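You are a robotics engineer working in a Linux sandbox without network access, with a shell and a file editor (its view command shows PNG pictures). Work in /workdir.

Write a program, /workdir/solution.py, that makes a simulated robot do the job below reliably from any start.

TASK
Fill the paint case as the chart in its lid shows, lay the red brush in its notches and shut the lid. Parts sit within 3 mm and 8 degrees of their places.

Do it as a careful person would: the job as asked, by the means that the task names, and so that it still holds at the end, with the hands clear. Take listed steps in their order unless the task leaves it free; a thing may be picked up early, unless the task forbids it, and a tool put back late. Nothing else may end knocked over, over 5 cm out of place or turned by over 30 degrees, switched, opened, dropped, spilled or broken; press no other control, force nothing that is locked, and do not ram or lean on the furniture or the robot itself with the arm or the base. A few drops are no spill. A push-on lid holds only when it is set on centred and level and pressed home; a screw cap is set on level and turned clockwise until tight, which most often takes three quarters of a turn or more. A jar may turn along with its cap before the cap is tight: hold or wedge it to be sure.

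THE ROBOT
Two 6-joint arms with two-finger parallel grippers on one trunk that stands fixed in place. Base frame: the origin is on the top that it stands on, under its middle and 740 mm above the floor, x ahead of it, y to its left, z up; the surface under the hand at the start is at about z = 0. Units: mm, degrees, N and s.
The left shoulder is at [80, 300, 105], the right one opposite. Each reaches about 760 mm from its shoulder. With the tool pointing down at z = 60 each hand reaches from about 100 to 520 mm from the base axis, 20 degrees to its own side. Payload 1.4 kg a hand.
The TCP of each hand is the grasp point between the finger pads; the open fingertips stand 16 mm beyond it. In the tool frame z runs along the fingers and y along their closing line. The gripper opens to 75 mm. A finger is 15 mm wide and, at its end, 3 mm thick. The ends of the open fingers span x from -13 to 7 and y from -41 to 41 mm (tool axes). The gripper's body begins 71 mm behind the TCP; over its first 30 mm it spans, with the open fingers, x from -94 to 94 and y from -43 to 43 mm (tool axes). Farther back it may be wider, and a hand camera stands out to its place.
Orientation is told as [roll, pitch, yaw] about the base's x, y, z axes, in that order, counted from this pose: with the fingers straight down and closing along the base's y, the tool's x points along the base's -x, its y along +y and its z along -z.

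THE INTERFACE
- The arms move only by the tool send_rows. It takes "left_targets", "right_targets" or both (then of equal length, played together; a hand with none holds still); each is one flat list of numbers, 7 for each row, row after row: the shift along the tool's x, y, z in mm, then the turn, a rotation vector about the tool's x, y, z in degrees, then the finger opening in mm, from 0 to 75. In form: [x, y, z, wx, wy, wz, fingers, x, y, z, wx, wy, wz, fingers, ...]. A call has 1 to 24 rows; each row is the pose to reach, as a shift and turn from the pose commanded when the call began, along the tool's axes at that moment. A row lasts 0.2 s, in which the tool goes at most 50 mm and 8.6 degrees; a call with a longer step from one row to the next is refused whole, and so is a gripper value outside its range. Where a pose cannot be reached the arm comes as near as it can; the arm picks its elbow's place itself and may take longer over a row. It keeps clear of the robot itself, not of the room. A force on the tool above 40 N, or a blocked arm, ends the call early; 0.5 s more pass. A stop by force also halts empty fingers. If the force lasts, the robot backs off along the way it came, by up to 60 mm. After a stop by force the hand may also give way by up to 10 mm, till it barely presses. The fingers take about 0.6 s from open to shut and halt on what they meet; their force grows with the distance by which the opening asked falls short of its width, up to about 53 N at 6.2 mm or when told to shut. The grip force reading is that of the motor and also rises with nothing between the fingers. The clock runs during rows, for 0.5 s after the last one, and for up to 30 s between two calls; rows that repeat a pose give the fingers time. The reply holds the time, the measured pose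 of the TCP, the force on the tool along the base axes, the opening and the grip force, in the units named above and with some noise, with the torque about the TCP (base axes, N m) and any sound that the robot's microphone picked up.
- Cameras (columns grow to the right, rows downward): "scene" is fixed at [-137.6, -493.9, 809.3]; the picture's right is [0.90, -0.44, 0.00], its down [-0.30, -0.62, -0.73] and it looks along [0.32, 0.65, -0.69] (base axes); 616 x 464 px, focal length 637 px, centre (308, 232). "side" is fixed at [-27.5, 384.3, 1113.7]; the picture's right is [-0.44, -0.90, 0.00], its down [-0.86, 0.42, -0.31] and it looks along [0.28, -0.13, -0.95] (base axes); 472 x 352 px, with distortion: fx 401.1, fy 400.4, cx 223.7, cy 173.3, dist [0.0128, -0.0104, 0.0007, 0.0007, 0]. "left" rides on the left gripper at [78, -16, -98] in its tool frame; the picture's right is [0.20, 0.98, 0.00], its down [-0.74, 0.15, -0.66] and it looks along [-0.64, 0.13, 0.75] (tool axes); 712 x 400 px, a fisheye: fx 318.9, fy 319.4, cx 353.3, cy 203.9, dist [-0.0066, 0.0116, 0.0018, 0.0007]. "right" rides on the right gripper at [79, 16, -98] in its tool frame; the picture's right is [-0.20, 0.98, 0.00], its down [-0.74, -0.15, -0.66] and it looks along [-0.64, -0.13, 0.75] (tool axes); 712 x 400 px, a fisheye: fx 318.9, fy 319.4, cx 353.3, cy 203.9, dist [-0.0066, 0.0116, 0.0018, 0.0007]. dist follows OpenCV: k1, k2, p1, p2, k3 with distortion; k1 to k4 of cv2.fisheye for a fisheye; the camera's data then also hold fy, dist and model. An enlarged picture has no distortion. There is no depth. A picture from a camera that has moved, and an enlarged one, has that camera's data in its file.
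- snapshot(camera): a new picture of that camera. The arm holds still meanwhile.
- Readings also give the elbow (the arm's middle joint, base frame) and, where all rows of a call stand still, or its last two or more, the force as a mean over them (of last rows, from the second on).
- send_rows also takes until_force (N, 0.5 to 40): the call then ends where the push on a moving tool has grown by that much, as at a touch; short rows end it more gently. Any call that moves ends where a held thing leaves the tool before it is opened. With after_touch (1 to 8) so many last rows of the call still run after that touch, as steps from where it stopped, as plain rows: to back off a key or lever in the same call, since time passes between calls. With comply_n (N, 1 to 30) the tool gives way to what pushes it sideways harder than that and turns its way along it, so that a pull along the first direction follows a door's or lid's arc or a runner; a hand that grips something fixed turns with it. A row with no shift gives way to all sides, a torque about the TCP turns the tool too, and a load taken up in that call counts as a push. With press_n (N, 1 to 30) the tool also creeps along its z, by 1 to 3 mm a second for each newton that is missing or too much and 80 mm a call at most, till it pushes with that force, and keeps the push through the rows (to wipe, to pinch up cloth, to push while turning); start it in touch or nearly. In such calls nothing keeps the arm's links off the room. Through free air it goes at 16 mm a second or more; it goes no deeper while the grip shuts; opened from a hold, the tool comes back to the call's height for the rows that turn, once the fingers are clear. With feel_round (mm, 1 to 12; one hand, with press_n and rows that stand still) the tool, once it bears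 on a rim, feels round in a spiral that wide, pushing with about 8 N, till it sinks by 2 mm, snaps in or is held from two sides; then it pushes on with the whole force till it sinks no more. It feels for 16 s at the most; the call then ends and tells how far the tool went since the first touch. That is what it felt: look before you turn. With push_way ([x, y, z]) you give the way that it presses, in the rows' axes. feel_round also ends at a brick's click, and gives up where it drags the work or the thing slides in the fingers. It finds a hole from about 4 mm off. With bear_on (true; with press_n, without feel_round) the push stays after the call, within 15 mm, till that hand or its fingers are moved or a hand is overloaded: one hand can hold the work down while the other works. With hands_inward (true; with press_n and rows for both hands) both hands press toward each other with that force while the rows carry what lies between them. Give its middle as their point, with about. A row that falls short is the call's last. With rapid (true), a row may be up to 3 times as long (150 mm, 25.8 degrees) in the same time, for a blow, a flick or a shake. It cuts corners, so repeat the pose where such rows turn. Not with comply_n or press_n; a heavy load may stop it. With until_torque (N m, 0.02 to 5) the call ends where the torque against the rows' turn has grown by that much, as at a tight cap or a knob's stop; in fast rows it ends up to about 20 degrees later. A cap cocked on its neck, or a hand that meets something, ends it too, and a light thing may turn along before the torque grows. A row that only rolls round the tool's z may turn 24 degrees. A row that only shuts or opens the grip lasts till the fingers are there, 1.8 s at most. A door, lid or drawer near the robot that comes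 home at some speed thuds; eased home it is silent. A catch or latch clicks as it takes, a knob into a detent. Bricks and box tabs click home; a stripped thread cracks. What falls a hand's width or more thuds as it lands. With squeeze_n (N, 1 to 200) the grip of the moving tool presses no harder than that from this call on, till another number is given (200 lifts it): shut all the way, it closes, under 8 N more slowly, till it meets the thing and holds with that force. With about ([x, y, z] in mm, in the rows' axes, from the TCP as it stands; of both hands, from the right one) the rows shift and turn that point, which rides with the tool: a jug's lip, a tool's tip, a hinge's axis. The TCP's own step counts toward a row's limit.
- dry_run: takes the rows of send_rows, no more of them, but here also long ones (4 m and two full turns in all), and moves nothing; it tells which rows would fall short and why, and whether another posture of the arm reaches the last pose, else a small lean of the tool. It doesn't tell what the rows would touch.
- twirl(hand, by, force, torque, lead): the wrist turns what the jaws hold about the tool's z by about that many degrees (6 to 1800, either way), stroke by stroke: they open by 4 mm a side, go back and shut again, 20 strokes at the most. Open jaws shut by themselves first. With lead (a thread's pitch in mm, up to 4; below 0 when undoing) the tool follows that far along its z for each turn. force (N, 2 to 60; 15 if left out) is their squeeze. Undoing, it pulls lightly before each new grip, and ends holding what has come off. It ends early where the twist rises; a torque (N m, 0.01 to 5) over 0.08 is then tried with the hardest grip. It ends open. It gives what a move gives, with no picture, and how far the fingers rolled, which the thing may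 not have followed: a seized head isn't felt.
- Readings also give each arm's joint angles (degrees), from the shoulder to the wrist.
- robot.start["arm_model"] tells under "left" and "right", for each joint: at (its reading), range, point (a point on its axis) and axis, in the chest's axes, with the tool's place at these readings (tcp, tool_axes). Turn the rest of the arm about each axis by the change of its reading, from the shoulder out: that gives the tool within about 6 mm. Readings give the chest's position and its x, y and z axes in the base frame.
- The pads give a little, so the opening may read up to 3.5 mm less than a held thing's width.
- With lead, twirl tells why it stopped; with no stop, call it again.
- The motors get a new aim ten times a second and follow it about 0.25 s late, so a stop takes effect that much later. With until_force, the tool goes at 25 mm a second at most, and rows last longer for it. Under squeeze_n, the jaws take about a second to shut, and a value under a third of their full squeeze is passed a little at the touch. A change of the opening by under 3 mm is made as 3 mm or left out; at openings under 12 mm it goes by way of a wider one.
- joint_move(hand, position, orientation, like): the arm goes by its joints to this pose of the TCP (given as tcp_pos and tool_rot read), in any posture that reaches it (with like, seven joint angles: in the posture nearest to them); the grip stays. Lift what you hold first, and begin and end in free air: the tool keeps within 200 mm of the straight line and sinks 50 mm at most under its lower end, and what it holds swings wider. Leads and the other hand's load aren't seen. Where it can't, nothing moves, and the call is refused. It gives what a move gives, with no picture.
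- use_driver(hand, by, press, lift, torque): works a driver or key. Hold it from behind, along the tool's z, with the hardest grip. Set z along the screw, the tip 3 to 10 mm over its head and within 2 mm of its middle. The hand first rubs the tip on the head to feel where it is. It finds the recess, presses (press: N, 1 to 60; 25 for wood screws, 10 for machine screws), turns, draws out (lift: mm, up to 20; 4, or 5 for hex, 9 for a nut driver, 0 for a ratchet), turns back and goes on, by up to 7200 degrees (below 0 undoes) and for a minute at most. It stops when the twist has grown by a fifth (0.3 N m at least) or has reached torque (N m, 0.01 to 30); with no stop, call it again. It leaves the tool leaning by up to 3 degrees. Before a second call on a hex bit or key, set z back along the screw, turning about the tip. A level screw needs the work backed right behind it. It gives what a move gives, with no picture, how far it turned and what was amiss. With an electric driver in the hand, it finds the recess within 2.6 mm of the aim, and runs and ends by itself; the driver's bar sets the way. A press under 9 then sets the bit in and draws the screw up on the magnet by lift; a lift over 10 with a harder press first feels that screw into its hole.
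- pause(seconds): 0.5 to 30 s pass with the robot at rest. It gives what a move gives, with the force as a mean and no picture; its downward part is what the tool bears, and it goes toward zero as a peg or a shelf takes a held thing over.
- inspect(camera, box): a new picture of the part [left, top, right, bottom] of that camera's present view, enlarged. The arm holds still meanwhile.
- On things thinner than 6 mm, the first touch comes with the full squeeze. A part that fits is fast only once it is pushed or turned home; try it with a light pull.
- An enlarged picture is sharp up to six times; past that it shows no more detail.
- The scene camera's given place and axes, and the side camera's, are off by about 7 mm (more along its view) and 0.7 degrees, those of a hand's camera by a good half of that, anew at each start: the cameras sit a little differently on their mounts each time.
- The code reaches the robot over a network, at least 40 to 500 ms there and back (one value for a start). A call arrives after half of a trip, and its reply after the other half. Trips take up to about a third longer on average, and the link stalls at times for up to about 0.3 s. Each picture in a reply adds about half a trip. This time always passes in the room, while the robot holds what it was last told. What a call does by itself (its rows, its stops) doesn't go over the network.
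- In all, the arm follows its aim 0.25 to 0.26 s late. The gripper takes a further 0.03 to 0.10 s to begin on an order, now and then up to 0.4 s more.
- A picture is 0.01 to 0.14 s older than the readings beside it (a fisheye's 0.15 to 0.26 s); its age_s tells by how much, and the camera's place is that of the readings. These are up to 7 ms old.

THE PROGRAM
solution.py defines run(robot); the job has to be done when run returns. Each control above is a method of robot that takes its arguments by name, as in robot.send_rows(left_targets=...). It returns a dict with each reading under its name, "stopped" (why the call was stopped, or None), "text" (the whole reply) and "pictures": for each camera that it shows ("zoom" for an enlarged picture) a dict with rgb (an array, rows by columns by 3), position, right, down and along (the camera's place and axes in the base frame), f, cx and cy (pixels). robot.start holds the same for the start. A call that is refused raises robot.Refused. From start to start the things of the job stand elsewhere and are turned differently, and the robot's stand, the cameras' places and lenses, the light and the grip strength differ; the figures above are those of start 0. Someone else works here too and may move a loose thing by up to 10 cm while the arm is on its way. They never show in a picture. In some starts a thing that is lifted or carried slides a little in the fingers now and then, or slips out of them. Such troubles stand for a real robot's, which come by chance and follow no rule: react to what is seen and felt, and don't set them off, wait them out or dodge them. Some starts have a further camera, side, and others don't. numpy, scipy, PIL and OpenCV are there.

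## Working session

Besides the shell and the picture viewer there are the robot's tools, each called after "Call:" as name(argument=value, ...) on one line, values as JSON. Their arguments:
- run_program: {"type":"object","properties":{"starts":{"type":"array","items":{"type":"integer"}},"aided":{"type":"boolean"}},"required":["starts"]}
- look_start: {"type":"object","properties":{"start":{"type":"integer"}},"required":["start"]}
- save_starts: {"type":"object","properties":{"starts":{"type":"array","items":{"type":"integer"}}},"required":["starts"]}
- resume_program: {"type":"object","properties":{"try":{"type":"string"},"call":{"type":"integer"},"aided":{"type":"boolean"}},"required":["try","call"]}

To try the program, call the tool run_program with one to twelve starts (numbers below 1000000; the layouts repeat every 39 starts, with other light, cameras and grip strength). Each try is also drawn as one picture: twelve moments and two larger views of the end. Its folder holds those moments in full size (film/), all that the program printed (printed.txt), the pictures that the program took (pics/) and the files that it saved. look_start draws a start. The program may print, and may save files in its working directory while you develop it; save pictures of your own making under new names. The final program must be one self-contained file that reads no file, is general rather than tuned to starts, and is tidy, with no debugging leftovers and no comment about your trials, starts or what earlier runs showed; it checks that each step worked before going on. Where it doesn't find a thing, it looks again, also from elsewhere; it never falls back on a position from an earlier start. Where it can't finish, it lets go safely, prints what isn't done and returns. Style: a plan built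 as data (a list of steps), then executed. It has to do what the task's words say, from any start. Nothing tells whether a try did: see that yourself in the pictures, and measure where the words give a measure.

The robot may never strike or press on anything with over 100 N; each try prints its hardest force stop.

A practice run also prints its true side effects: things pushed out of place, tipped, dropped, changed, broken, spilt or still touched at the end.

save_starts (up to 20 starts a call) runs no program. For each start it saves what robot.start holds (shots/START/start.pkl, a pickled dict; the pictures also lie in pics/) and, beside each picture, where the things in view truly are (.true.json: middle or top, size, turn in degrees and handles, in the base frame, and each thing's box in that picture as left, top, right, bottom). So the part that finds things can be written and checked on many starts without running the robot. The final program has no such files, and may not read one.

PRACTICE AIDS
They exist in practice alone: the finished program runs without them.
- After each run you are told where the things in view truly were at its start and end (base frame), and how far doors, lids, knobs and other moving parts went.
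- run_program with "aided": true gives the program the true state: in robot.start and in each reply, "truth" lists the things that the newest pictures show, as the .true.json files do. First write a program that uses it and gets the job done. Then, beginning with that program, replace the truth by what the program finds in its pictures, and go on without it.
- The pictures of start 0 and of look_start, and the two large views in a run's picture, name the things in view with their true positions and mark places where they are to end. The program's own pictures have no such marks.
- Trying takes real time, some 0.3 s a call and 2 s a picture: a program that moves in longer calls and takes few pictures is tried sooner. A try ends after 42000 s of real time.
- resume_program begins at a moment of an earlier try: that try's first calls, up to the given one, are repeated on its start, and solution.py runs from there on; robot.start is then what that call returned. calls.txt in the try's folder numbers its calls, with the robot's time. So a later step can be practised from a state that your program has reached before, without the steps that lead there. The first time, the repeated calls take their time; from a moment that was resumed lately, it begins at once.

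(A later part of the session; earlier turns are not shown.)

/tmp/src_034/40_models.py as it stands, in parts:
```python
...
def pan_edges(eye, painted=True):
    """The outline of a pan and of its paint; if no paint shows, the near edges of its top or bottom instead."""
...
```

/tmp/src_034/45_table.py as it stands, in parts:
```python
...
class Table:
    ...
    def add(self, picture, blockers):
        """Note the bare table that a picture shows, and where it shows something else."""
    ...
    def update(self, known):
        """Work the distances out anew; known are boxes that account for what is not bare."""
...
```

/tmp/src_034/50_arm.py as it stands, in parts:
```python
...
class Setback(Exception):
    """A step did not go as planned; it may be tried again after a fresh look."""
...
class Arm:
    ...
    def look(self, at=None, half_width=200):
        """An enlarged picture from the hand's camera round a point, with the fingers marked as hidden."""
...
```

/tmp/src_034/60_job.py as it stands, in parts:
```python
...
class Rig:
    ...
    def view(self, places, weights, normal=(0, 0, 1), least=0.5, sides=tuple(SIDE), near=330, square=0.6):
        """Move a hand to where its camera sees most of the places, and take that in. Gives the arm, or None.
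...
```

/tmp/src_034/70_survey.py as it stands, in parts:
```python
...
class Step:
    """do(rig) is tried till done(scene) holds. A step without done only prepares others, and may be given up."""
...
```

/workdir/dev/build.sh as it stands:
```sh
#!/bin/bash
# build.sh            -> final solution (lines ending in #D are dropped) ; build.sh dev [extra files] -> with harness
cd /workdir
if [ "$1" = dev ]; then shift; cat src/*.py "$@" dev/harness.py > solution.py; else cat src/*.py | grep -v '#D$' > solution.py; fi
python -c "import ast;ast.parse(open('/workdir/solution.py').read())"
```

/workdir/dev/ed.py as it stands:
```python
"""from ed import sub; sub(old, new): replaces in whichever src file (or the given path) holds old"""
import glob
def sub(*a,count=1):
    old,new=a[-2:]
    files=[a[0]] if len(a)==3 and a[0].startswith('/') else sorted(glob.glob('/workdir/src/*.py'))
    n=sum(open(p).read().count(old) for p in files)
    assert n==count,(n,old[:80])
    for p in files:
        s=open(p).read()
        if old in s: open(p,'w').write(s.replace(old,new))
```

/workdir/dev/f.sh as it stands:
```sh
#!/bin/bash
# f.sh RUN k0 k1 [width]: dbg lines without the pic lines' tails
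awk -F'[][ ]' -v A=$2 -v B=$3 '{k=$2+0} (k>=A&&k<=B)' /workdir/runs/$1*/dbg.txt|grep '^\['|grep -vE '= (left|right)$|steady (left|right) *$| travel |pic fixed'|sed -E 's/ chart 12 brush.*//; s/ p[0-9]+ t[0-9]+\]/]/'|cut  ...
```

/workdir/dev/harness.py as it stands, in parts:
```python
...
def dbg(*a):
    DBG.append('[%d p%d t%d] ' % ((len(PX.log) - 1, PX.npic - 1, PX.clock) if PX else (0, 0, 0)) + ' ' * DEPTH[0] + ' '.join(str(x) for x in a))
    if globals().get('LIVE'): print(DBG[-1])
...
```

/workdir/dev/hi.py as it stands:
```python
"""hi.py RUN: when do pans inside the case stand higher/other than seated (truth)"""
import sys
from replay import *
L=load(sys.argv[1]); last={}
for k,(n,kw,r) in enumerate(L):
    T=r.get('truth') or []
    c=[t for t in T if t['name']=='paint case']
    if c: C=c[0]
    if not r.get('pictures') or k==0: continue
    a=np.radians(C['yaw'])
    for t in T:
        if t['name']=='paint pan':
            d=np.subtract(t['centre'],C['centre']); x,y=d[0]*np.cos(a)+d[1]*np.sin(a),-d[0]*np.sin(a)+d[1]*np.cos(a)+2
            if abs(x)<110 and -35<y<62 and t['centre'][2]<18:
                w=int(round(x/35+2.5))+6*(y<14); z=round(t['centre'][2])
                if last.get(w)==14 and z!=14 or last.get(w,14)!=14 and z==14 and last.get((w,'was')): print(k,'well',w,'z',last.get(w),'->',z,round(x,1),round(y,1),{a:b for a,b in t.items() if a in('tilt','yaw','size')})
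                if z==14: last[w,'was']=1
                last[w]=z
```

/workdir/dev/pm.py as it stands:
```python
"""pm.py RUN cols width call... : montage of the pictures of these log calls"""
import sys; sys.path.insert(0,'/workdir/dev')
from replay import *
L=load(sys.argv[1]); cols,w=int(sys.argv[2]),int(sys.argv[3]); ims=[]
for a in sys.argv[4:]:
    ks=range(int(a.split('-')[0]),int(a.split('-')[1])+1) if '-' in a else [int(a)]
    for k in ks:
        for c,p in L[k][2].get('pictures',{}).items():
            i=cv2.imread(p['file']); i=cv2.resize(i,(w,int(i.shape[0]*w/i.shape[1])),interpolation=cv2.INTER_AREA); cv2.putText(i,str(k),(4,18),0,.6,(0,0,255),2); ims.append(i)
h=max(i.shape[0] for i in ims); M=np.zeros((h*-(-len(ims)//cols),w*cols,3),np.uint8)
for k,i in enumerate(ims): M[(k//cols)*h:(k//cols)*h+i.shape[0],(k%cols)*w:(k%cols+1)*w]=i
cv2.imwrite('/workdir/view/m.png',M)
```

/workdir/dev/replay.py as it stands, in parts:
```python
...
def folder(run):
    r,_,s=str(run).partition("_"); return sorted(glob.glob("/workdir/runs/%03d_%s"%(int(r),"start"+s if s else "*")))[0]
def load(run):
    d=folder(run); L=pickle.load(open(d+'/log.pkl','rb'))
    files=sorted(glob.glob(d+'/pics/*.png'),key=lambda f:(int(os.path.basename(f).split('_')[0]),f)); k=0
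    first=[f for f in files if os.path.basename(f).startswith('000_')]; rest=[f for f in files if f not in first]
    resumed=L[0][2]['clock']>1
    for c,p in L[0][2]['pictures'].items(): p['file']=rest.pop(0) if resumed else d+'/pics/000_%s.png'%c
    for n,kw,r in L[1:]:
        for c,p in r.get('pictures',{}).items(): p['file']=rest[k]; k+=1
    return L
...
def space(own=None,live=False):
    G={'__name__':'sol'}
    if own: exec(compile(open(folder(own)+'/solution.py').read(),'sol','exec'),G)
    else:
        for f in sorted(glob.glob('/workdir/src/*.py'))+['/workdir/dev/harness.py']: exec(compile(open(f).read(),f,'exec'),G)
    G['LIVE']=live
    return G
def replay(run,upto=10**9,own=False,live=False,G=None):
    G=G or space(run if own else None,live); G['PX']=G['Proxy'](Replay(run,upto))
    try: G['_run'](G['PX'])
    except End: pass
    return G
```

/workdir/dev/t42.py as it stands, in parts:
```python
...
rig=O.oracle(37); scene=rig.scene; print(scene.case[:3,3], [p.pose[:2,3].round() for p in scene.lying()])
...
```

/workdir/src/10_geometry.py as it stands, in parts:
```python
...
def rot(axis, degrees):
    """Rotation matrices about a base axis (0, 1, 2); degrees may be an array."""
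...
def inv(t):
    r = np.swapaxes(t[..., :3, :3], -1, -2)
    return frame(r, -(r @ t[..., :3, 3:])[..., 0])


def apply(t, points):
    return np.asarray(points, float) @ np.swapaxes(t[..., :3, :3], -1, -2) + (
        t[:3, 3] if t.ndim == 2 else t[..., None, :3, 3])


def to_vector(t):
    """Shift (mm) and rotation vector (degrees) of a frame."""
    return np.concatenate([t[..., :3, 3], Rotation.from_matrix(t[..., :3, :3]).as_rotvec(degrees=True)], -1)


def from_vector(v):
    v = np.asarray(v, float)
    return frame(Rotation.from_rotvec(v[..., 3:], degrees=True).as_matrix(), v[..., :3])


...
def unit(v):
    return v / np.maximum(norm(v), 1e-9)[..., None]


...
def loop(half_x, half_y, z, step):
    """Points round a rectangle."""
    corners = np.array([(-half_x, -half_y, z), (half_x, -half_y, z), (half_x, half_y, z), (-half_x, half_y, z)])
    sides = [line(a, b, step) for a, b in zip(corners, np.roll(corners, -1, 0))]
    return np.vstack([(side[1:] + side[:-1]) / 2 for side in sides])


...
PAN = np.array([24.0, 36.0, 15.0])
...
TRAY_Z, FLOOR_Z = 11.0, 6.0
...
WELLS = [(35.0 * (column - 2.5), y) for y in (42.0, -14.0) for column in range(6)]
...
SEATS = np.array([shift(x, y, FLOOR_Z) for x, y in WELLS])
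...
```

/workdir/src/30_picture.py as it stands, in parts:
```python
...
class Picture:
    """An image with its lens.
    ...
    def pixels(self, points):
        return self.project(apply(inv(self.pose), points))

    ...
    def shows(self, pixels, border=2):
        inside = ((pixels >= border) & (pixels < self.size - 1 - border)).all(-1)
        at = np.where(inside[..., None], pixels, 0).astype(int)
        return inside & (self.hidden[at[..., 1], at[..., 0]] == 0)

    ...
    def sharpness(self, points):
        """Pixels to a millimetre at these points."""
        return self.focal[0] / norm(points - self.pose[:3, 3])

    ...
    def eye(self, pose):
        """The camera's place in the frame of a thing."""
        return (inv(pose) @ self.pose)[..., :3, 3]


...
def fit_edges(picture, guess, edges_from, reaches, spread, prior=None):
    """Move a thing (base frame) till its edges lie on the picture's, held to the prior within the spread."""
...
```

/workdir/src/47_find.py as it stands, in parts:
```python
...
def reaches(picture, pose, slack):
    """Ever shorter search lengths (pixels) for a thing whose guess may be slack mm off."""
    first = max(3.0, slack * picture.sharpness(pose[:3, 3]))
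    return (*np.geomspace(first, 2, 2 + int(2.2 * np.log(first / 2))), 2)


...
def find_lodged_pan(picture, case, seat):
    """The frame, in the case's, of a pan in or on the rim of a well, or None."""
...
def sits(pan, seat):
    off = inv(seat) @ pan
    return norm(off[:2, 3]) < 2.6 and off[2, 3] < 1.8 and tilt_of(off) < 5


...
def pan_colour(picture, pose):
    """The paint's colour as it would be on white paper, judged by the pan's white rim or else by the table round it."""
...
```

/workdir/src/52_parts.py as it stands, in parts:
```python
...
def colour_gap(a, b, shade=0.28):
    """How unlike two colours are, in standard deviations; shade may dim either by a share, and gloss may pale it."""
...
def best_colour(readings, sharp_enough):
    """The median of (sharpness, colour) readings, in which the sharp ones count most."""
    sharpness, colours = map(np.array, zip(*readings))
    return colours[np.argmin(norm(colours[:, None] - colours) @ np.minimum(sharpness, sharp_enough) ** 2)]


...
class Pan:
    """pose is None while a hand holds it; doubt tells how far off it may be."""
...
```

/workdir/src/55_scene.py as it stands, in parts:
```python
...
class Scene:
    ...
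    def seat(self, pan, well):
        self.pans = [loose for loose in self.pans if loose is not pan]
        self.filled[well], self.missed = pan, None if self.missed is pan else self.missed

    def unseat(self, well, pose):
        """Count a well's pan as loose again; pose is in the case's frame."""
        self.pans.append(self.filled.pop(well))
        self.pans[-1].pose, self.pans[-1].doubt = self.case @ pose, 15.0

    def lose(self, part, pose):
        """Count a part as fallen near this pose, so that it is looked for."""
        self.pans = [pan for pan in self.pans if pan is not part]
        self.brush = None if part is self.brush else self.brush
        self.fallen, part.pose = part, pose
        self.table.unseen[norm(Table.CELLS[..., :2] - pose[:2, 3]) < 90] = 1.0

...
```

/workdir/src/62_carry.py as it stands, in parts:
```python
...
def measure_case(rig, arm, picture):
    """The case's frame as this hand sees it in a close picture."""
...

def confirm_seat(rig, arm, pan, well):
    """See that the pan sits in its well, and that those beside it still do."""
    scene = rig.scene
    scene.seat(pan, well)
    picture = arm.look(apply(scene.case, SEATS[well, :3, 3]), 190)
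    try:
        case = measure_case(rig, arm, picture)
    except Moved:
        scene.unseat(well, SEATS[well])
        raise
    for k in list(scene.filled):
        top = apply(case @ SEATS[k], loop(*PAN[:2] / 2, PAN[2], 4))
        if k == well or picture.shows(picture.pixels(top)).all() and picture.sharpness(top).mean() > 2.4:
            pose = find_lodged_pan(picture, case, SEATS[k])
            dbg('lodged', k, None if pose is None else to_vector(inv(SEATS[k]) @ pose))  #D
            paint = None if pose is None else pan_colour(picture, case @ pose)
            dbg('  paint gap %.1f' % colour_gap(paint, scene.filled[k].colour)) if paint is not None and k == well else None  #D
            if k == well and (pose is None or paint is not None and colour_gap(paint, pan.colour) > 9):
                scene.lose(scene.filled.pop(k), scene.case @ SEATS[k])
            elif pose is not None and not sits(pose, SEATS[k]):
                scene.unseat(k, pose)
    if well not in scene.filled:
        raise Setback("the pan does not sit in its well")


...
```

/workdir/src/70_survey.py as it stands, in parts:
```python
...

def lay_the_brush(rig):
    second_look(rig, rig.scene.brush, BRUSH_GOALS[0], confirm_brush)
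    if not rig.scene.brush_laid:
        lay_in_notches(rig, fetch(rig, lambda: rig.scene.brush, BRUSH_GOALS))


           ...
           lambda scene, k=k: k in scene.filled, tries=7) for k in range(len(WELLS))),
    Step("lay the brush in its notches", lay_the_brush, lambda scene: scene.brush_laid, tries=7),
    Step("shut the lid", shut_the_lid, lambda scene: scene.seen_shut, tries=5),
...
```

```bash
cd /workdir/dev; cat > /tmp/e3.py <<'E'
from ed import sub
sub('''def confirm_seat(rig, arm, pan, well):
    """See that the pan sits in its well, and that those beside it still do."""
    scene = rig.scene
    scene.seat(pan, well)
    picture = arm.look(apply(scene.case, SEATS[well, :3, 3]), 190)
    try:
        case = measure_case(rig, arm, picture)
    except Moved:
        scene.unseat(well, SEATS[well])
        raise
    for k in list(scene.filled):
        top = apply(case @ SEATS[k], loop(*PAN[:2] / 2, PAN[2], 4))
        if k == well or picture.shows(picture.pixels(top)).all() and picture.sharpness(top).mean() > 2.4:
            pose = find_lodged_pan(picture, case, SEATS[k])
            dbg('lodged', k, None if pose is None else to_vector(inv(SEATS[k]) @ pose))  #D
            paint = None if pose is None else pan_colour(picture, case @ pose)
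            dbg('  paint gap %.1f' % colour_gap(paint, scene.filled[k].colour)) if paint is not None and k == well else None  #D
            if k == well and (pose is None or paint is not None and colour_gap(paint, pan.colour) > 9):
                scene.lose(scene.filled.pop(k), scene.case @ SEATS[k])
            elif pose is not None and not sits(pose, SEATS[k]):
                scene.unseat(k, pose)
    if well not in scene.filled:
        raise Setback("the pan does not sit in its well")
''','''def lodged_in_view(picture, case, wells):
    """For each of the wells that a picture shows sharp and whole, the frame of the pan there or None."""
    tops = {k: apply(case @ SEATS[k], loop(*PAN[:2] / 2, PAN[2], 4)) for k in wells}
    return {k: find_lodged_pan(picture, case, SEATS[k]) for k, top in tops.items()
            if picture.shows(picture.pixels(top)).all() and picture.sharpness(top).mean() > 2.4}


def confirm_seat(rig, arm, pan, well):
    """See that the pan sits in its well, and that those beside it still do."""
    scene = rig.scene
    scene.seat(pan, well)
    picture = arm.look(apply(scene.case, SEATS[well, :3, 3]), 190)
    try:
        case = measure_case(rig, arm, picture)
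    except Moved:
        scene.unseat(well, SEATS[well])
        raise
    poses = lodged_in_view(picture, case, set(scene.filled) - {well})
    poses[well] = find_lodged_pan(picture, case, SEATS[well])
    paint = None if poses[well] is None else pan_colour(picture, case @ poses[well])
    dbg('  paint gap %.1f' % colour_gap(paint, pan.colour)) if paint is not None else None  #D
    if poses[well] is None or paint is not None and colour_gap(paint, pan.colour) > 9:
        poses[well] = scene.lose(scene.filled.pop(well), scene.case @ SEATS[well])
    for k, pose in poses.items():
        dbg('lodged', k, None if pose is None else to_vector(inv(SEATS[k]) @ pose))  #D
        if pose is not None and not sits(pose, SEATS[k]):
            scene.unseat(k, pose)
    if well not in scene.filled:
        raise Setback("the pan does not sit in its well")
''')
sub('''def lay_the_brush(rig):
''','''def check_the_wells(rig):
    """Look over the pans from above; any that a finger has lifted, or that does not show, counts as loose again."""
    scene, unchecked = rig.scene, set(rig.scene.filled)
    for n in range(6):
        wells = sorted(unchecked, key=lambda k: WELLS[k][0])[:4]
        points = apply(scene.case @ SEATS[wells], Pan.BALLS[:, :3]).reshape(-1, 3)
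        normal = rot(2, 137 * n) @ rot(1, 3 * n) @ (0, 0, 1)
        if wells and (arm := rig.view(points, np.ones(len(points)), normal, near=165, square=0.9)):
            picture = arm.look(points.mean(0), 190)
            for k, pose in lodged_in_view(picture, measure_case(rig, arm, picture), unchecked).items():
                dbg('checked', k, None if pose is None else to_vector(inv(SEATS[k]) @ pose))  #D
                unchecked.remove(k)
                if pose is None or not sits(pose, SEATS[k]):
                    scene.unseat(k, SEATS[k] if pose is None else pose)


def lay_the_brush(rig):
''')
sub('''    Step("lay the brush in its notches"''','''    Step("check that every pan sits", check_the_wells),
    Step("lay the brush in its notches"''')
E
PYTHONPATH=. python /tmp/e3.py; cat exp_drop.py | head -40; cd ..; dev/f.sh 034_start119 448 458 130; python dev/hi.py 34_119 2>/dev/null || (cd dev; python hi.py 34_119)
```

```text
FILLED = 7
SHOTS = []
def drop_test(rig):
    scene = rig.scene; rng = np.random.default_rng(5)
    used = []
    for n in range(11):
        pans = [p for p in scene.assignment().values() if p not in used and not any(norm(p.pose[:2, 3] - s['at'][:2]) < 60 for s in SHOTS)]
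        rated = [(r[0][0], arm, r[0][1], p) for p in pans for arm, _, r in ways_to_pick(rig, p) if r]
        if not rated: break
        _, arm, grip, pan = max(rated, key=lambda t: t[0] + rng.uniform(0, 6)); used.append(pan)
        try:
            pick(rig, pan, Move(0, arm, grip, HERE))
            colour = pan.colour
            in_case = FILLED > 0 or n % 3 == 2
            for _ in range(3000):
                at = apply(scene.case, np.r_[rng.uniform((-100, -60), (100, 45)), 0]) if in_case else free_spots(rig, pan, arm.tool[:3, 3], 10)[rng.integers(10)][:3, 3] if _ % 100 == 0 or in_case else at
                c = rig.space(arm, OPEN).coordinates(shift(*at) @ frame(TOOL_DOWN))
                c[2:] = rng.uniform((55, -100, -65, -35), (150, 100, 35, 35))
                tool = rig.space(arm, OPEN).tools(c)
                if tilt_of(tool @ arm.load.held) > (10 if in_case else 45) and rig.space(arm, OPEN).gaps(tool)[0] > 14 and joint_room(joints_of(arm.side, tool)) > 6: break
            rig.travel(arm, tool)
            dbg('DROP', short(arm.tool @ arm.load.held), colour)
            arm.load = None; scene.lose(pan, tool); arm.move(opening=70, rest=4)
            places = at + grid(np.linspace(-60, 60, 5), np.linspace(-60, 60, 5), (15,))
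            for heading in rng.uniform(0, 360) + np.array([0, 120, 240]):
                if rig.view(places, np.ones(len(places)), rot(2, heading) @ (0.8, 0, 0.6), sides=[arm.side]):
                    p = arm.look(at, 150)
                    SHOTS.append(dict(n=n, k=len(PX.log) - 1, at=at, colour=colour, pose=p.pose, tool=arm.tool, mount=arm.mount, width=arm.width, gain=p.gain, case=scene.case, filled=list(scene.filled)))
        except Setback as e:
            dbg('!!', e); steady(rig, arm)
            if arm.load: set_down(rig, arm)
        pickle.dump(SHOTS, open('shots.pkl', 'wb'))
def prefill(rig):
    rig.scene.filled = {k: Pan(None, 0) for k in range(FILLED)}
PLAN = [Step('prefill', prefill)] + PLAN[:7] + [Step('drop', drop_test, tries=1)]
[449]   confirm_seat left pan(169 51 6 y-126 t1) 11
[450]    lodged 3 [-0.1 -0.1  0.1 -0.5 -0.   0.3]
[450]    lodged 4 [ 0.1  0.5 -1.2 -0.1  0.8 -0. ]
[450]    lodged 5 [ 0.6  0.6 -1.5 -0.6  2.1  0.4]
[450]    lodged 9 [ 0.2  0.1 -0.3 -0.2 -0.4  0.4]
[450]    lodged 10 [ 0.1 -0.1 -1.   0.6  1.4  0.4]
[450]    lodged 11 [ 0.4  0.1 -1.1  0.4  1.2  0.4]
[450] attempt lay the brush in its notches
[450]  look_where_it_fell 
[450]  pick brush(189 -161 18 y-131 t0) Move(19.5 left w9 (-3 -3 11 y177 t20) ->(187 147 15 y-126 t0))
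[452]    pic left case None pans 1 as 0
[454]   pic left case None pans 1 as 0
[456]   close [ 3.4 -5.8 -0.8  0.  -1.9 -1.9] [-1.   0.6  0.2  1.5  1.5  3.7]
[458]   down [-0.1  0.7  1.   0.1  0.  -0.1]
355 well 8 z 14 -> 17 -17.7 -14.5 {'size': [24.0, 36.0, 15.0], 'yaw': -126.0, 'tilt': 17}
```

```bash
cd /workdir; cat > dev/exp_check.py <<'E'

def prefill(rig):
    rig.scene.filled = {k: Pan(None, 0) for k in range(12)}
def paint(rig):
    for k, pan in rig.scene.filled.items(): pan.readings = [(2.0, best_colour(rig.scene.swatches[k], 1.0))]
PLAN = [Step('prefill', prefill)] + PLAN[:5] + [Step('paint', paint)] + PLAN[5:]
E
dev/build.sh dev dev/exp_check.py; cd dev; OMP_NUM_THREADS=1 timeout 500 python fake.py 2 | tail -5
```

```text
2 OK 50s 252 lid(l -90 55); via*2; !check that every pan sits: 'Fake' object has no attribute 'inspect'*3; lid(l -90 -4) {'table': (-7.0, ':move/raise_hands/attempt/execute'), 'z': (-1.0, 'pan[ 15 -98]:move/lower/set_down/put_aside'), 'low': (-2.6, 'pan[21 89]:move/let_go/seat_pan/fill_well')}
```

```bash
cd /workdir/dev; grep -n 'confirm_seat\|PLAN\|def look\|\.look' fake.py | cut -c1-200
```

```text
45:  confirm_seat=lambda rig,a,p,w:rig.scene.seat(p,w),confirm_brush=lambda rig,a:setattr(rig.scene,'brush_laid',True))
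73:    left=[s.name for s in execute(rig,PLAN[1:]) if s.done]; execute(rig,[Step('back',withdraw)])
```

Call:
resume_program(try="034_start119", call=450, aided=true)

```text
start 119: the program ran to its end; ended at 1103 s after 98 calls; force stops 0; side effects: none; picture: runs/035_start119/film.png
truly, at the start (base frame, mm): paint case middle [242.0, 110.0, 9.0], turned -126.0 degrees; paint pan middle [-110.0, -28.0, 8.0], turned -140.0 degrees; paint pan middle [166.0, -50.0, 8.0], turned 24.0 degrees; paint pan middle [501.0, 393.0, 8.0], turned 77.0 degrees; paint pan middle [15.0, -98.0, 8.0], turned 43.0 degrees; paint pan middle [478.0, 454.0, 8.0], turned -42.0 degrees; paint pan middle [439.0, 100.0, 8.0], turned 79.0 degrees; paint pan middle [295.0, 330.0, 8.0], turned 22.0 degrees; paint pan middle [106.0, -24.0, 8.0], turned -20.0 degrees; paint pan middle [21.0, 89.0, 8.0], turned -78.0 degrees; paint pan middle [232.0, -270.0, 8.0], turned 102.0 degrees; paint pan middle [532.0, 340.0, 8.0], turned 176.0 degrees; paint pan middle [354.0, 431.0, 8.0], turned 83.0 degrees; watercolour brush middle [194.0, -160.0, 18.0], turned -132.0 degrees; brush rest middle [194.0, -160.0, 10.0], turned -132.0 degrees; paint case lid middle [342.0, 38.0, 84.0], turned to 112.0 degrees (shut 0.0, open 112.0)
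truly, at the end (base frame, mm): paint case middle [242.0, 110.0, 9.0], turned -126.0 degrees; paint pan middle [326.0, 157.0, 14.0], turned -126.0 degrees; paint pan middle [305.0, 129.0, 14.0], turned -125.0 degrees; paint pan middle [285.0, 101.0, 14.0], turned 54.0 degrees; paint pan middle [264.0, 72.0, 14.0], turned 55.0 degrees; paint pan middle [244.0, 44.0, 14.0], turned -126.0 degrees; paint pan middle [223.0, 15.0, 14.0], turned -125.0 degrees; paint pan middle [280.0, 190.0, 14.0], turned 54.0 degrees; paint pan middle [259.0, 162.0, 14.0], turned -125.0 degrees; paint pan middle [239.0, 134.0, 16.0], turned -126.0 degrees; paint pan middle [219.0, 105.0, 14.0], turned -125.0 degrees; paint pan middle [198.0, 77.0, 14.0], turned -126.0 degrees; paint pan middle [178.0, 48.0, 14.0], turned 54.0 degrees; watercolour brush middle [194.0, 145.0, 15.0], turned -126.0 degrees; brush rest middle [194.0, -160.0, 10.0], turned -132.0 degrees; paint case lid middle [240.0, 111.0, 27.0], turned to 1.5 degrees (shut 0.0, open 112.0)
truly, parts that move: paint case lid turns from 0 (shut) to 112 (open) degrees: 112 at the start, 1.5 to 112 on the way, 1.5 at the end
The case is filled, the brush laid in and the lid shut.
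calls 94 pics 46 clock 1102.5 real 171 robot 124
```

```bash
cd /workdir; grep -nE 'attempt|checked|lodged|paint gap|!!' runs/035_start119/dbg.txt | cut -c1-120 | head -50
```

```text
1:[0 p0 t937] attempt prefill 
2:[0 p0 t937] attempt note what the first pictures show
7:[0 p0 t937] attempt raise the hands
26:[19 p17 t946] attempt let both hands sight the case
36:[25 p20 t971] attempt paint 
37:[25 p20 t971] attempt find the pans and the brush 
38:[25 p20 t971] attempt see how much room there is
40:[25 p20 t971] attempt fetch out pans from behind the lid 
41:[25 p20 t971] attempt check that every pan sits
60:[43 p32 t1005] attempt lay the brush in its notches
81:[69 p42 t1046] attempt shut the lid
94:[90 p45 t1093] attempt draw the hands back
```

```bash
cd /workdir; sed -n 41,60p runs/035_start119/dbg.txt | cut -c1-150; OMP_NUM_THREADS=1 python dev/pm.py 35_119 3 520 28 31 34 37 40 43
```

```text
[25 p20 t971] attempt check that every pan sits
[25 p20 t971]  view 165 0.9
[27 p21 t976]   pic left case ('0.78', (13, 2)) pans 0 as 0 chart 12 brush (12, 0) [-0.1 -0.7  0.9  1.1  1.1  2.6]
[27 p21 t976]   = left
[28 p22 t976]  view 165 0.9
[30 p23 t984]   pic left case ('0.88', (6, 1)) pans 0 as 0 chart 12 brush (12, 0) [-0.2  0.2  0.2  1.1  1.2  3.6]
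[30 p23 t984]   = left
[31 p24 t984]  view 165 0.9
[33 p25 t989]   pic left case ('0.87', (12, 0)) pans 0 as 0 chart 12 brush (12, 0) [-0.1 -0.4  0.6  1.4  0.8  3.8]
[33 p25 t989]   = left
[34 p26 t989]  view 165 0.9
[36 p27 t993]   pic left case ('0.82', (9, 0)) pans 0 as 0 chart 12 brush (12, 0) [-0.1 -0.3  0.6  1.5  0.7  3.9]
[36 p27 t993]   = left
[37 p28 t993]  view 165 0.9
[39 p29 t998]   pic left case ('0.80', (10, 0)) pans 0 as 0 chart 12 brush (12, 0) [-0.1 -0.2  0.6  1.6  0.8  4. ]
[39 p29 t998]   = left
[40 p30 t998]  view 165 0.9
[42 p31 t1005]   pic left case ('0.95', (10, 1)) pans 0 as 0 chart 12 brush (12, 0) [-0.1 -0.2  0.5  1.6  0.9  4.1]
[42 p31 t1005]   = left
[43 p32 t1005] attempt lay the brush in its notches
```

View /workdir/view/m.png

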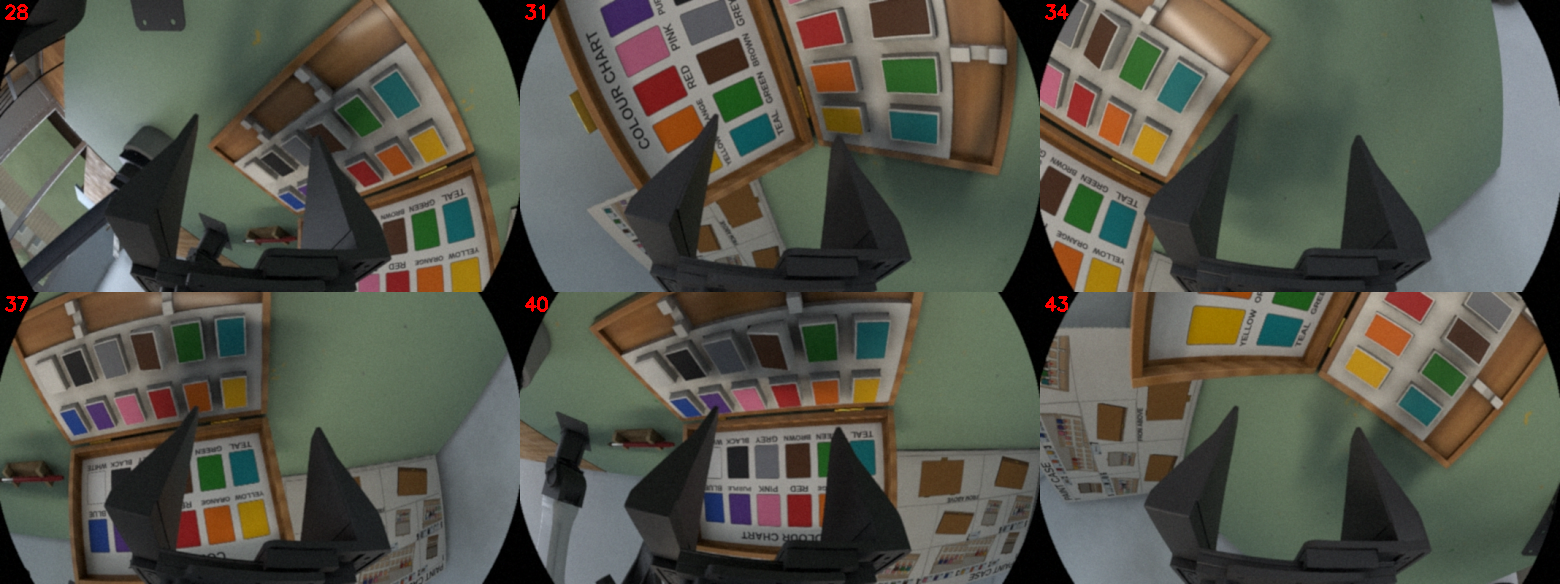

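```bash
cd /workdir/dev; ls ../runs/035_start119/pics | head -12; ls ../runs/035_start119/pics/*.png | wc -l; cat > t59.py <<'E'
from replay import *
import replay as R
L=pickle.load(open(folder('35_119')+'/log.pkl','rb'))
for k in (0,27,28,30,31): print(k,L[k][0],{c:(p['f'],p['cx'],p['cy']) for c,p in L[k][2]['pictures'].items()},L[k][1].get('box'))
E
python t59.py; grep -n -A8 'def sharpness\|def shows' ../src/30_picture.py
```

```text
500_zoom.json
500_zoom.png
502_scene.json
502_scene.png
503_side.json
503_side.png
504_left.json
504_left.png
505_right.json
505_right.png
508_scene.json
508_scene.png
50
0 start {'scene': (637.4, 308.0, 232.0), 'side': (398.0, 223.7, 173.3), 'left': (318.9, 353.3, 203.9), 'right': (318.9, 353.3, 203.9)} None
27 snapshot {'left': (318.9, 353.3, 203.9)} None
28 inspect {'zoom': (166.0, 355.9, 355.9)} [332, 0, 712, 380]
30 snapshot {'left': (318.9, 353.3, 203.9)} None
31 inspect {'zoom': (166.0, 355.9, 355.9)} [312, 0, 692, 380]
98:    def shows(self, pixels, border=2):
99-        inside = ((pixels >= border) & (pixels < self.size - 1 - border)).all(-1)
100-        at = np.where(inside[..., None], pixels, 0).astype(int)
101-        return inside & (self.hidden[at[..., 1], at[..., 0]] == 0)
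102-
103-    def sample(self, pixels, image=None):
104-        image = self.rgb if image is None else image
105-        at = np.asarray(pixels, np.float32).reshape(-1, 2)
106-        padded = np.zeros((len(at) // 1024 * 1024 + 1024, 2), np.float32)
--
129:    def sharpness(self, points):
130-        """Pixels to a millimetre at these points."""
131-        return self.focal[0] / norm(points - self.pose[:3, 3])
132-
133-    def doubt(self, points):
134-        """How far off (mm) a point on the table may be placed by this picture."""
135-        way = self.pose[:3, 3] - points
136-        return 3 + self.slack + self.skew * norm(way) ** 2 / np.maximum(way[..., 2], 1)
137-
```

```bash
cd /workdir/dev; cat > t60.py <<'E'
from replay import *
rows=set()
for d in glob.glob('/workdir/runs/03[45]*/log.pkl')[:6]+glob.glob('/workdir/runs/035*/log.pkl'):
    for n,kw,r in pickle.load(open(d,'rb')):
        if n=='inspect' and kw['camera'] in('left','right'):
            b=np.array(kw['box']); p=r['pictures']['zoom']; c=(b[:2]+b[2:])/2-(353,204)
            rows.add((int(b[2]-b[0])//2,int(b[3]-b[1])//2,abs(int(round(c[0]/30)*30)),int(p['f']/20)*20,int(p['cx']),int(p['cy'])))
import collections
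D=collections.defaultdict(list)
for r in rows: D[r[:3]].append(r[3])
for k in sorted(D): print(k,min(D[k]),max(D[k]))
E
python t60.py
```

```text
(145, 145, 0) 600 640
(190, 190, 0) 420 440
(190, 190, 30) 420 420
(190, 190, 60) 380 380
(190, 190, 90) 340 340
(190, 190, 150) 160 160
(190, 190, 180) 160 160
(260, 200, 0) 260 260
(260, 200, 30) 260 260
(260, 200, 90) 160 160
```

```bash
cd /workdir/dev; cat > /tmp/e4.py <<'E'
from ed import sub
sub('''        """An enlarged picture from the hand's camera round a point, with the fingers marked as hidden."""
        self.lens.pose = self.tool @ self.mount
        middle = self.lens.centre if at is None else self.lens.pixels(np.array([at]))[0]
        half = np.minimum(half_width, self.lens.size / 2)
''','''        """An enlarged picture from the hand's camera round a point. Near the fisheye's rim only a small one is sharp."""
        self.lens.pose = self.tool @ self.mount
        middle = self.lens.pixels(np.array([at]))[0]
        half = np.minimum(np.clip(0.8 * (345 - abs(middle - self.lens.centre)[0]), 90, half_width), self.lens.size / 2)
''')
sub('def look(self, at=None, half_width=200):','def look(self, at, half_width):')
sub('''normal, near=165, square=0.9)):
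            picture = arm.look(points.mean(0), 190)''','''normal, near=150, square=1.0)):
            picture = arm.look(points.mean(0), 150)''')
E
PYTHONPATH=. python /tmp/e4.py; grep -n '\.look(' ../src/*.py | cut -c1-140; sed -i 's/execute(rig,PLAN\[1:\])/execute(rig,[s for s in PLAN[1:] if s.do is not check_the_wells])/' fake.py; cd ..; dev/build.sh dev dev/exp_check.py
```

```text
../src/60_job.py:156:                    picture = self.hide_robot(arm.look(middle, half_width), arm)
../src/62_carry.py:145:    picture = arm.look(apply(part.pose, (0, 0, 8)), 145 if isinstance(part, Pan) else 260)
../src/62_carry.py:207:    picture = arm.look(arm.tool[:3, 3], 190 if isinstance(load.part, Pan) else 260)
../src/62_carry.py:414:    picture = arm.look(apply(scene.case, SEATS[well, :3, 3]), 190)
../src/62_carry.py:456:    picture = arm.look(brush.pose[:3, 3], 260)
../src/70_survey.py:191:            picture = arm.look(points.mean(0), 150)
```

Call:
resume_program(try="034_start119", call=450, aided=true)

```text
start 119: the program ran to its end; ended at 1096 s after 92 calls; force stops 0; side effects: none; picture: runs/036_start119/film.png
truly, at the start (base frame, mm): paint case middle [242.0, 110.0, 9.0], turned -126.0 degrees; paint pan middle [-110.0, -28.0, 8.0], turned -140.0 degrees; paint pan middle [166.0, -50.0, 8.0], turned 24.0 degrees; paint pan middle [501.0, 393.0, 8.0], turned 77.0 degrees; paint pan middle [15.0, -98.0, 8.0], turned 43.0 degrees; paint pan middle [478.0, 454.0, 8.0], turned -42.0 degrees; paint pan middle [439.0, 100.0, 8.0], turned 79.0 degrees; paint pan middle [295.0, 330.0, 8.0], turned 22.0 degrees; paint pan middle [106.0, -24.0, 8.0], turned -20.0 degrees; paint pan middle [21.0, 89.0, 8.0], turned -78.0 degrees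; paint pan middle [232.0, -270.0, 8.0], turned 102.0 degrees; paint pan middle [532.0, 340.0, 8.0], turned 176.0 degrees; paint pan middle [354.0, 431.0, 8.0], turned 83.0 degrees; watercolour brush middle [194.0, -160.0, 18.0], turned -132.0 degrees; brush rest middle [194.0, -160.0, 10.0], turned -132.0 degrees; paint case lid middle [342.0, 38.0, 84.0], turned to 112.0 degrees (shut 0.0, open 112.0)
truly, at the end (base frame, mm): paint case middle [242.0, 110.0, 9.0], turned -126.0 degrees; paint pan middle [326.0, 157.0, 14.0], turned -126.0 degrees; paint pan middle [305.0, 129.0, 14.0], turned -125.0 degrees; paint pan middle [285.0, 101.0, 14.0], turned 54.0 degrees; paint pan middle [264.0, 72.0, 14.0], turned 55.0 degrees; paint pan middle [244.0, 44.0, 14.0], turned -126.0 degrees; paint pan middle [223.0, 15.0, 14.0], turned -125.0 degrees; paint pan middle [280.0, 190.0, 14.0], turned 54.0 degrees; paint pan middle [259.0, 162.0, 14.0], turned -125.0 degrees; paint pan middle [239.0, 134.0, 16.0], turned -126.0 degrees; paint pan middle [219.0, 105.0, 14.0], turned -125.0 degrees; paint pan middle [198.0, 77.0, 14.0], turned -126.0 degrees; paint pan middle [178.0, 48.0, 14.0], turned 54.0 degrees; watercolour brush middle [194.0, 145.0, 15.0], turned -127.0 degrees; brush rest middle [194.0, -160.0, 10.0], turned -132.0 degrees; paint case lid middle [240.0, 111.0, 27.0], turned to 1.5 degrees (shut 0.0, open 112.0)
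truly, parts that move: paint case lid turns from 0 (shut) to 112 (open) degrees: 112 at the start, 1.5 to 112 on the way, 1.5 at the end
The case is filled, the brush laid in and the lid shut.
calls 88 pics 44 clock 1095.6 real 181 robot 135
```

```bash
cd /workdir; grep -E 'attempt|checked|lodged|paint gap|!!|laid|pick ' runs/036_start119/dbg.txt | cut -c1-120 | tail -n +8| head -50
```

```text
[25 p20 t969] attempt fetch out pans from behind the lid 
[25 p20 t969] attempt check that every pan sits
[28 p22 t974]  checked 6 [ 0.2 -0.3 -0.2 -0.7 -0.8  0.1]
[28 p22 t974]  checked 7 [ 0.2 -0.3 -0.5 -0.8  0.7  0.3]
[31 p24 t982]  checked 1 [-0.2 -0.2 -1.  -1.4  0.9  0.7]
[31 p24 t982]  checked 2 [ 0.  -0.3 -0.4 -1.5 -0.5 -0.3]
[31 p24 t982]  checked 8 [-0.1  0.7 -1.2  1.8  1.2 -0.8]
[34 p26 t987]  checked 3 [ 0.4  0.3 -0.1  0.2 -1.7  0.2]
[34 p26 t987]  checked 4 [ 0.2  0.2 -0.3  0.3 -2.  -0.2]
[34 p26 t987]  checked 5 [ 0.3  0.1  0.  -0.7 -0.3  0.4]
[34 p26 t987]  checked 10 [-0.1 -0.4 -1.1 -0.1 -2.   0.3]
[34 p26 t987]  checked 11 [-0.6  0.  -0.5  1.2  0.1 -0.5]
[37 p28 t993]  checked 0 [ 0.5  0.5 -1.  -0.2 -2.2  0.1]
[40 p30 t998]  checked 9 [-0.1  0.4 -0.8 -0.1 -1.6  0.2]
[40 p30 t998] attempt lay the brush in its notches
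[40 p30 t998]  pick brush(191 -160 18 y-131 t0) Move(20.8 left w9 (-3 -3 11 y177 t20) ->(187 145 15 y-125 t0))
[67 p40 t1048]    laid [ -1.2 -56.8  14.4   0.3   0.1  -1.1] [ -1.5 -56.8  14.8   0.    0.   -1.1]
[67 p40 t1048] attempt shut the lid
[86 p43 t1091] attempt draw the hands back
```

```bash
cd /workdir/dev; grep -n 'resumed' replay.py | head -3; ls ../runs/036_start119/pics/*.png | head -8 | xargs -n1 basename; python - <<'E'
import re
s=open('replay.py').read()
s=s.replace("    resumed=L[0][2]['clock']>1\n","    resumed=L[0][2]['clock']>1\n    if resumed and 'zoom' in rest[0]: rest.pop(0)\n")
open('replay.py','w').write(s)
E
cat > t61.py <<'E'
from replay import *
import sys
G=space('36_119'); OUT=[]
lv=G['lodged_in_view']
def hook(picture,case,wells):
    OUT.append((len(G['PX'].log)-1,picture,case)); return lv(picture,case,wells)
G['lodged_in_view']=hook
replay('36_119',41,G=G)
pickle.dump([(k,vars(p),c) for k,p,c in OUT],open('/tmp/chk36.pkl','wb'))
ims=[]
for k,p,c in OUT:
    px=p.pixels(G['apply'](c@G['SEATS'][8],[(0,0,12)]))[0].astype(int)
    im=np.pad(np.clip(p.rgb,0,255).astype(np.uint8),((200,200),(200,200),(0,0)))
    x,y=np.clip(px+200,150,np.array(im.shape[1::-1])-150)
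    ims.append(cv2.resize(im[y-150:y+150,x-150:x+150,::-1],(400,400))); print(k,p.focal,p.eye(c@G['SEATS'][8]).round())
cv2.imwrite('/workdir/view/m.png',np.hstack(ims))
print([t for t in G['PX'].now if t['name']=='paint pan' and t.get('tilt')])
E
OMP_NUM_THREADS=1 python t61.py
```

```text
10:    resumed=L[0][2]['clock']>1
11:    for c,p in L[0][2]['pictures'].items(): p['file']=rest.pop(0) if resumed else d+'/pics/000_%s.png'%c
501_zoom.png
503_scene.png
504_side.png
505_left.png
506_right.png
509_scene.png
510_zoom.png
511_zoom.png
28 [466.5 466.5] [-106.  -83.  164.]
31 [489. 489.] [  9. -35. 150.]
34 [598. 598.] [213.  38. 188.]
37 [592.2 592.2] [-49.  17. 229.]
40 [578.4 578.4] [165. -80. 194.]
[{'name': 'paint pan', 'centre': [239.0, 134.0, 17.0], 'size': [24.0, 36.0, 15.0], 'yaw': -126.0, 'tilt': 17, 'foot_top_z': [6.0, 27.0]}]
```

View /workdir/view/m.png

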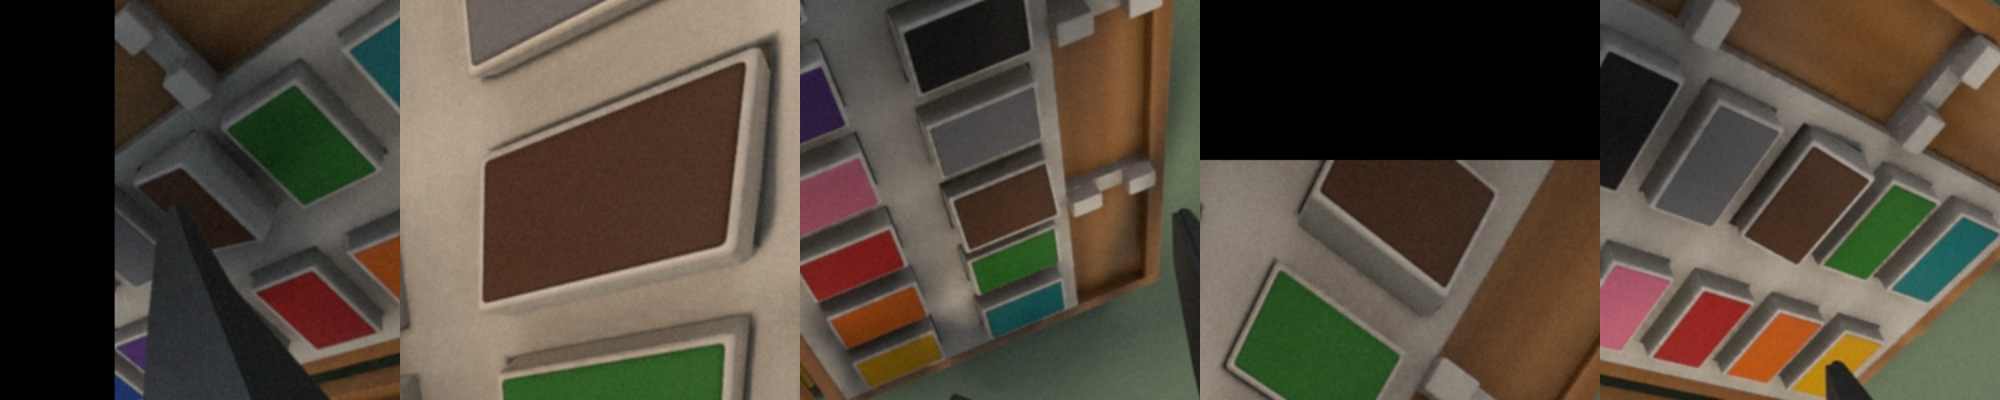

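```bash
cd /workdir/dev; cat > t62.py <<'E'
from lib import *
import pickle
def edges(guess, painted):
    def above_tray(eye):
        rows = pan_edges(eye, painted)
        return rows[apply(guess, rows[:, :3])[:, 2] > TRAY_Z + 3]
    return above_tray
leans=[(0,0,0,0,0,0),(0,0,5,0,0,0)]+[v for s in (1,-1) for v in ((0,0,2.5,8*s,0,0),(0,0,2.5,0,12*s,0),(0,1.2*s,3,10*s,0,0),(-2*s,0,3.3,0,16*s,0))]
for k,v,case in pickle.load(open('/tmp/chk36.pkl','rb')):
    p=Picture.__new__(Picture); p.__dict__.update(v)
    for w in range(12):
        top=apply(case@SEATS[w],loop(*PAN[:2]/2,PAN[2],4)); sh=p.shows(p.pixels(top)).mean()
        if sh<0.7: continue
        fits=[fit_edges(p,case@g,edges(g,w!=11),reaches(p,case@g,1.5),(2,2,2,3,3,3)) for g in SEATS[w]@from_vector(leans)]
        s=np.array([f.share for f in fits]); ts=np.array([not sits(inv(case)@f.pose,SEATS[w]) for f in fits])
        b=np.argmax(s*ts)
        print(k,w,'sh %.2f/%.1f'%(sh,p.sharpness(top).mean()),'el %.0f'%np.degrees(np.arcsin(unit(p.eye(case@SEATS[w]))[2])),'seated %.2f'%(s*~ts).max(),'lean %.2f'%(s*ts).max(),b,to_vector(inv(case@SEATS[w])@fits[b].pose).round(1),'<<<' if w==8 else '')
E
OMP_NUM_THREADS=1 python t62.py
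```

```text
28 0 sh 1.00/2.3 el 49 seated 0.95 lean 0.83 8 [ 0.4  0.2 -0.1 -5.3 -0.8 -1. ] 
28 1 sh 1.00/2.2 el 47 seated 0.79 lean 0.56 2 [-1.2  0.1  3.4  6.1  0.7  1.6] 
28 2 sh 0.77/2.0 el 43 seated 0.96 lean 0.73 8 [-0.7 -1.9  2.1 -6.4 -1.8 -2.8] 
28 6 sh 1.00/2.7 el 61 seated 0.91 lean 0.80 8 [-0.3 -1.3  0.7 -5.5  0.4 -1. ] 
28 7 sh 1.00/2.5 el 56 seated 0.83 lean 0.74 8 [-0.6 -2.   1.7 -5.7  0.7 -1.6] 
28 8 sh 0.80/2.3 el 51 seated 0.47 lean 0.91 5 [-2.3  0.3  1.7 -0.6 17.8 -0.1] <<<
31 0 sh 0.97/2.7 el 51 seated 0.83 lean 0.61 4 [ 2.6  1.3  2.4  5.2 -2.8 -2.4] 
31 1 sh 1.00/2.9 el 56 seated 0.95 lean 0.84 8 [ 0.2 -0.7 -0.1 -5.2  0.2  1.8] 
31 2 sh 1.00/3.0 el 59 seated 0.98 lean 0.76 9 [ 1.6 -1.3  1.7 -1.7 -6.5 -0.1] 
31 3 sh 0.90/3.0 el 58 seated 0.97 lean 0.84 8 [-0.1 -0.8  0.8 -5.5 -0.6 -1.2] 
31 6 sh 1.00/3.0 el 60 seated 0.74 lean 0.65 9 [  2.    0.5   0.6   2.  -18.3  -2.2] 
31 7 sh 1.00/3.3 el 69 seated 0.88 lean 0.66 5 [-0.2 -1.5  2.4 -3.4  6.8  1.3] 
31 8 sh 1.00/3.5 el 76 seated 0.67 lean 0.59 6 [-0.5  0.4 -1.1 -6.2  3.   0.2] <<<
34 0 sh 1.00/1.8 el 33 seated 0.89 lean 0.85 3 [-2.7  0.1  2.3 -0.7 11.1  0.9] 
34 1 sh 1.00/2.0 el 37 seated 0.78 lean 0.81 5 [-3.4 -0.6  1.6 -1.  10.8  1.8] 
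34 2 sh 1.00/2.2 el 41 seated 0.88 lean 0.72 3 [-1.1  0.  -0.1 -0.4 14.8  0.7] 
34 3 sh 1.00/2.4 el 46 seated 0.74 lean 0.57 7 [-1.   0.3  0.2  0.6 -8.7  0. ] 
34 4 sh 1.00/2.7 el 52 seated 0.98 lean 0.77 9 [  1.    0.2   0.4   0.1 -13.5  -0.3] 
34 5 sh 1.00/2.9 el 60 seated 0.91 lean 0.77 9 [  2.    0.4   0.4   0.7 -16.9   0. ] 
34 6 sh 1.00/1.8 el 33 seated 0.83 lean 0.72 3 [-1.8  0.   2.8  0.  10.9  0.1] 
34 7 sh 1.00/2.0 el 37 seated 0.71 lean 0.73 5 [-2.9 -0.3  4.9 -1.  18.7  1.4] 
34 8 sh 1.00/2.2 el 41 seated 0.48 lean 0.85 3 [-3.1 -0.5  1.8 -0.1 13.3  0.4] <<<
34 9 sh 1.00/2.4 el 46 seated 0.86 lean 0.66 5 [-3.   1.1  1.9  2.  11.1 -1.4] 
34 10 sh 1.00/2.6 el 52 seated 0.87 lean 0.70 9 [  0.6  -0.7  -0.5  -1.5 -14.7   2. ] 
34 11 sh 1.00/2.9 el 59 seated 0.90 lean 0.93 6 [ 2.   0.6  3.  -2.6 -1.8  1.8] 
37 0 sh 1.00/2.7 el 79 seated 0.91 lean 0.78 8 [ 0.2 -0.4 -1.3 -6.8 -0.8  0.8] 
37 6 sh 1.00/2.7 el 83 seated 0.98 lean 0.95 9 [ 1.2 -0.6 -0.9 -2.1 -6.3  0.6] 
37 7 sh 1.00/2.7 el 84 seated 0.99 lean 0.94 5 [-1.  -0.8 -0.3 -2.8  4.9  0.2] 
40 0 sh 0.80/1.8 el 35 seated 0.99 lean 0.56 9 [  2.2  -0.3   1.1  -1.3 -11.1  -1.4] 
40 1 sh 1.00/1.9 el 39 seated 0.83 lean 0.59 6 [-0.7 -0.8  0.2 -8.   0.2  2.1] 
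40 2 sh 1.00/2.1 el 42 seated 1.00 lean 0.62 6 [-0.7 -0.9  0.7 -7.6  2.   3.6] 
40 3 sh 1.00/2.2 el 46 seated 0.98 lean 0.64 3 [ 0.  -1.4  1.2 -2.2  8.1  1.7] 
40 4 sh 1.00/2.4 el 49 seated 0.86 lean 0.48 9 [  2.8  -0.1   1.8  -0.1 -17.1  -0.1] 
40 5 sh 1.00/2.5 el 52 seated 0.77 lean 0.73 8 [ 0.4 -0.3  0.1 -5.7 -0.2  2. ] 
40 6 sh 1.00/1.9 el 38 seated 0.91 lean 0.60 9 [  1.9  -0.4   1.5   0.4 -11.4  -0.7] 
40 7 sh 1.00/2.1 el 42 seated 0.91 lean 0.48 8 [ -1.6  -1.5   0.4 -11.5   0.1   1.8] 
40 8 sh 1.00/2.3 el 47 seated 0.41 lean 0.86 3 [-2.2 -0.7  2.1 -1.5 12.   0.9] <<<
40 9 sh 1.00/2.5 el 52 seated 0.87 lean 0.61 9 [  1.9   0.1   1.    0.8 -14.   -0.3] 
40 10 sh 1.00/2.7 el 57 seated 0.65 lean 0.63 8 [ 0.7 -1.8  1.1 -6.4 -0.8  2.8] 
40 11 sh 1.00/2.8 el 63 seated 0.84 lean 0.73 2 [ 0.6 -0.8  2.   6.1 -0.9 -1.9] 
```

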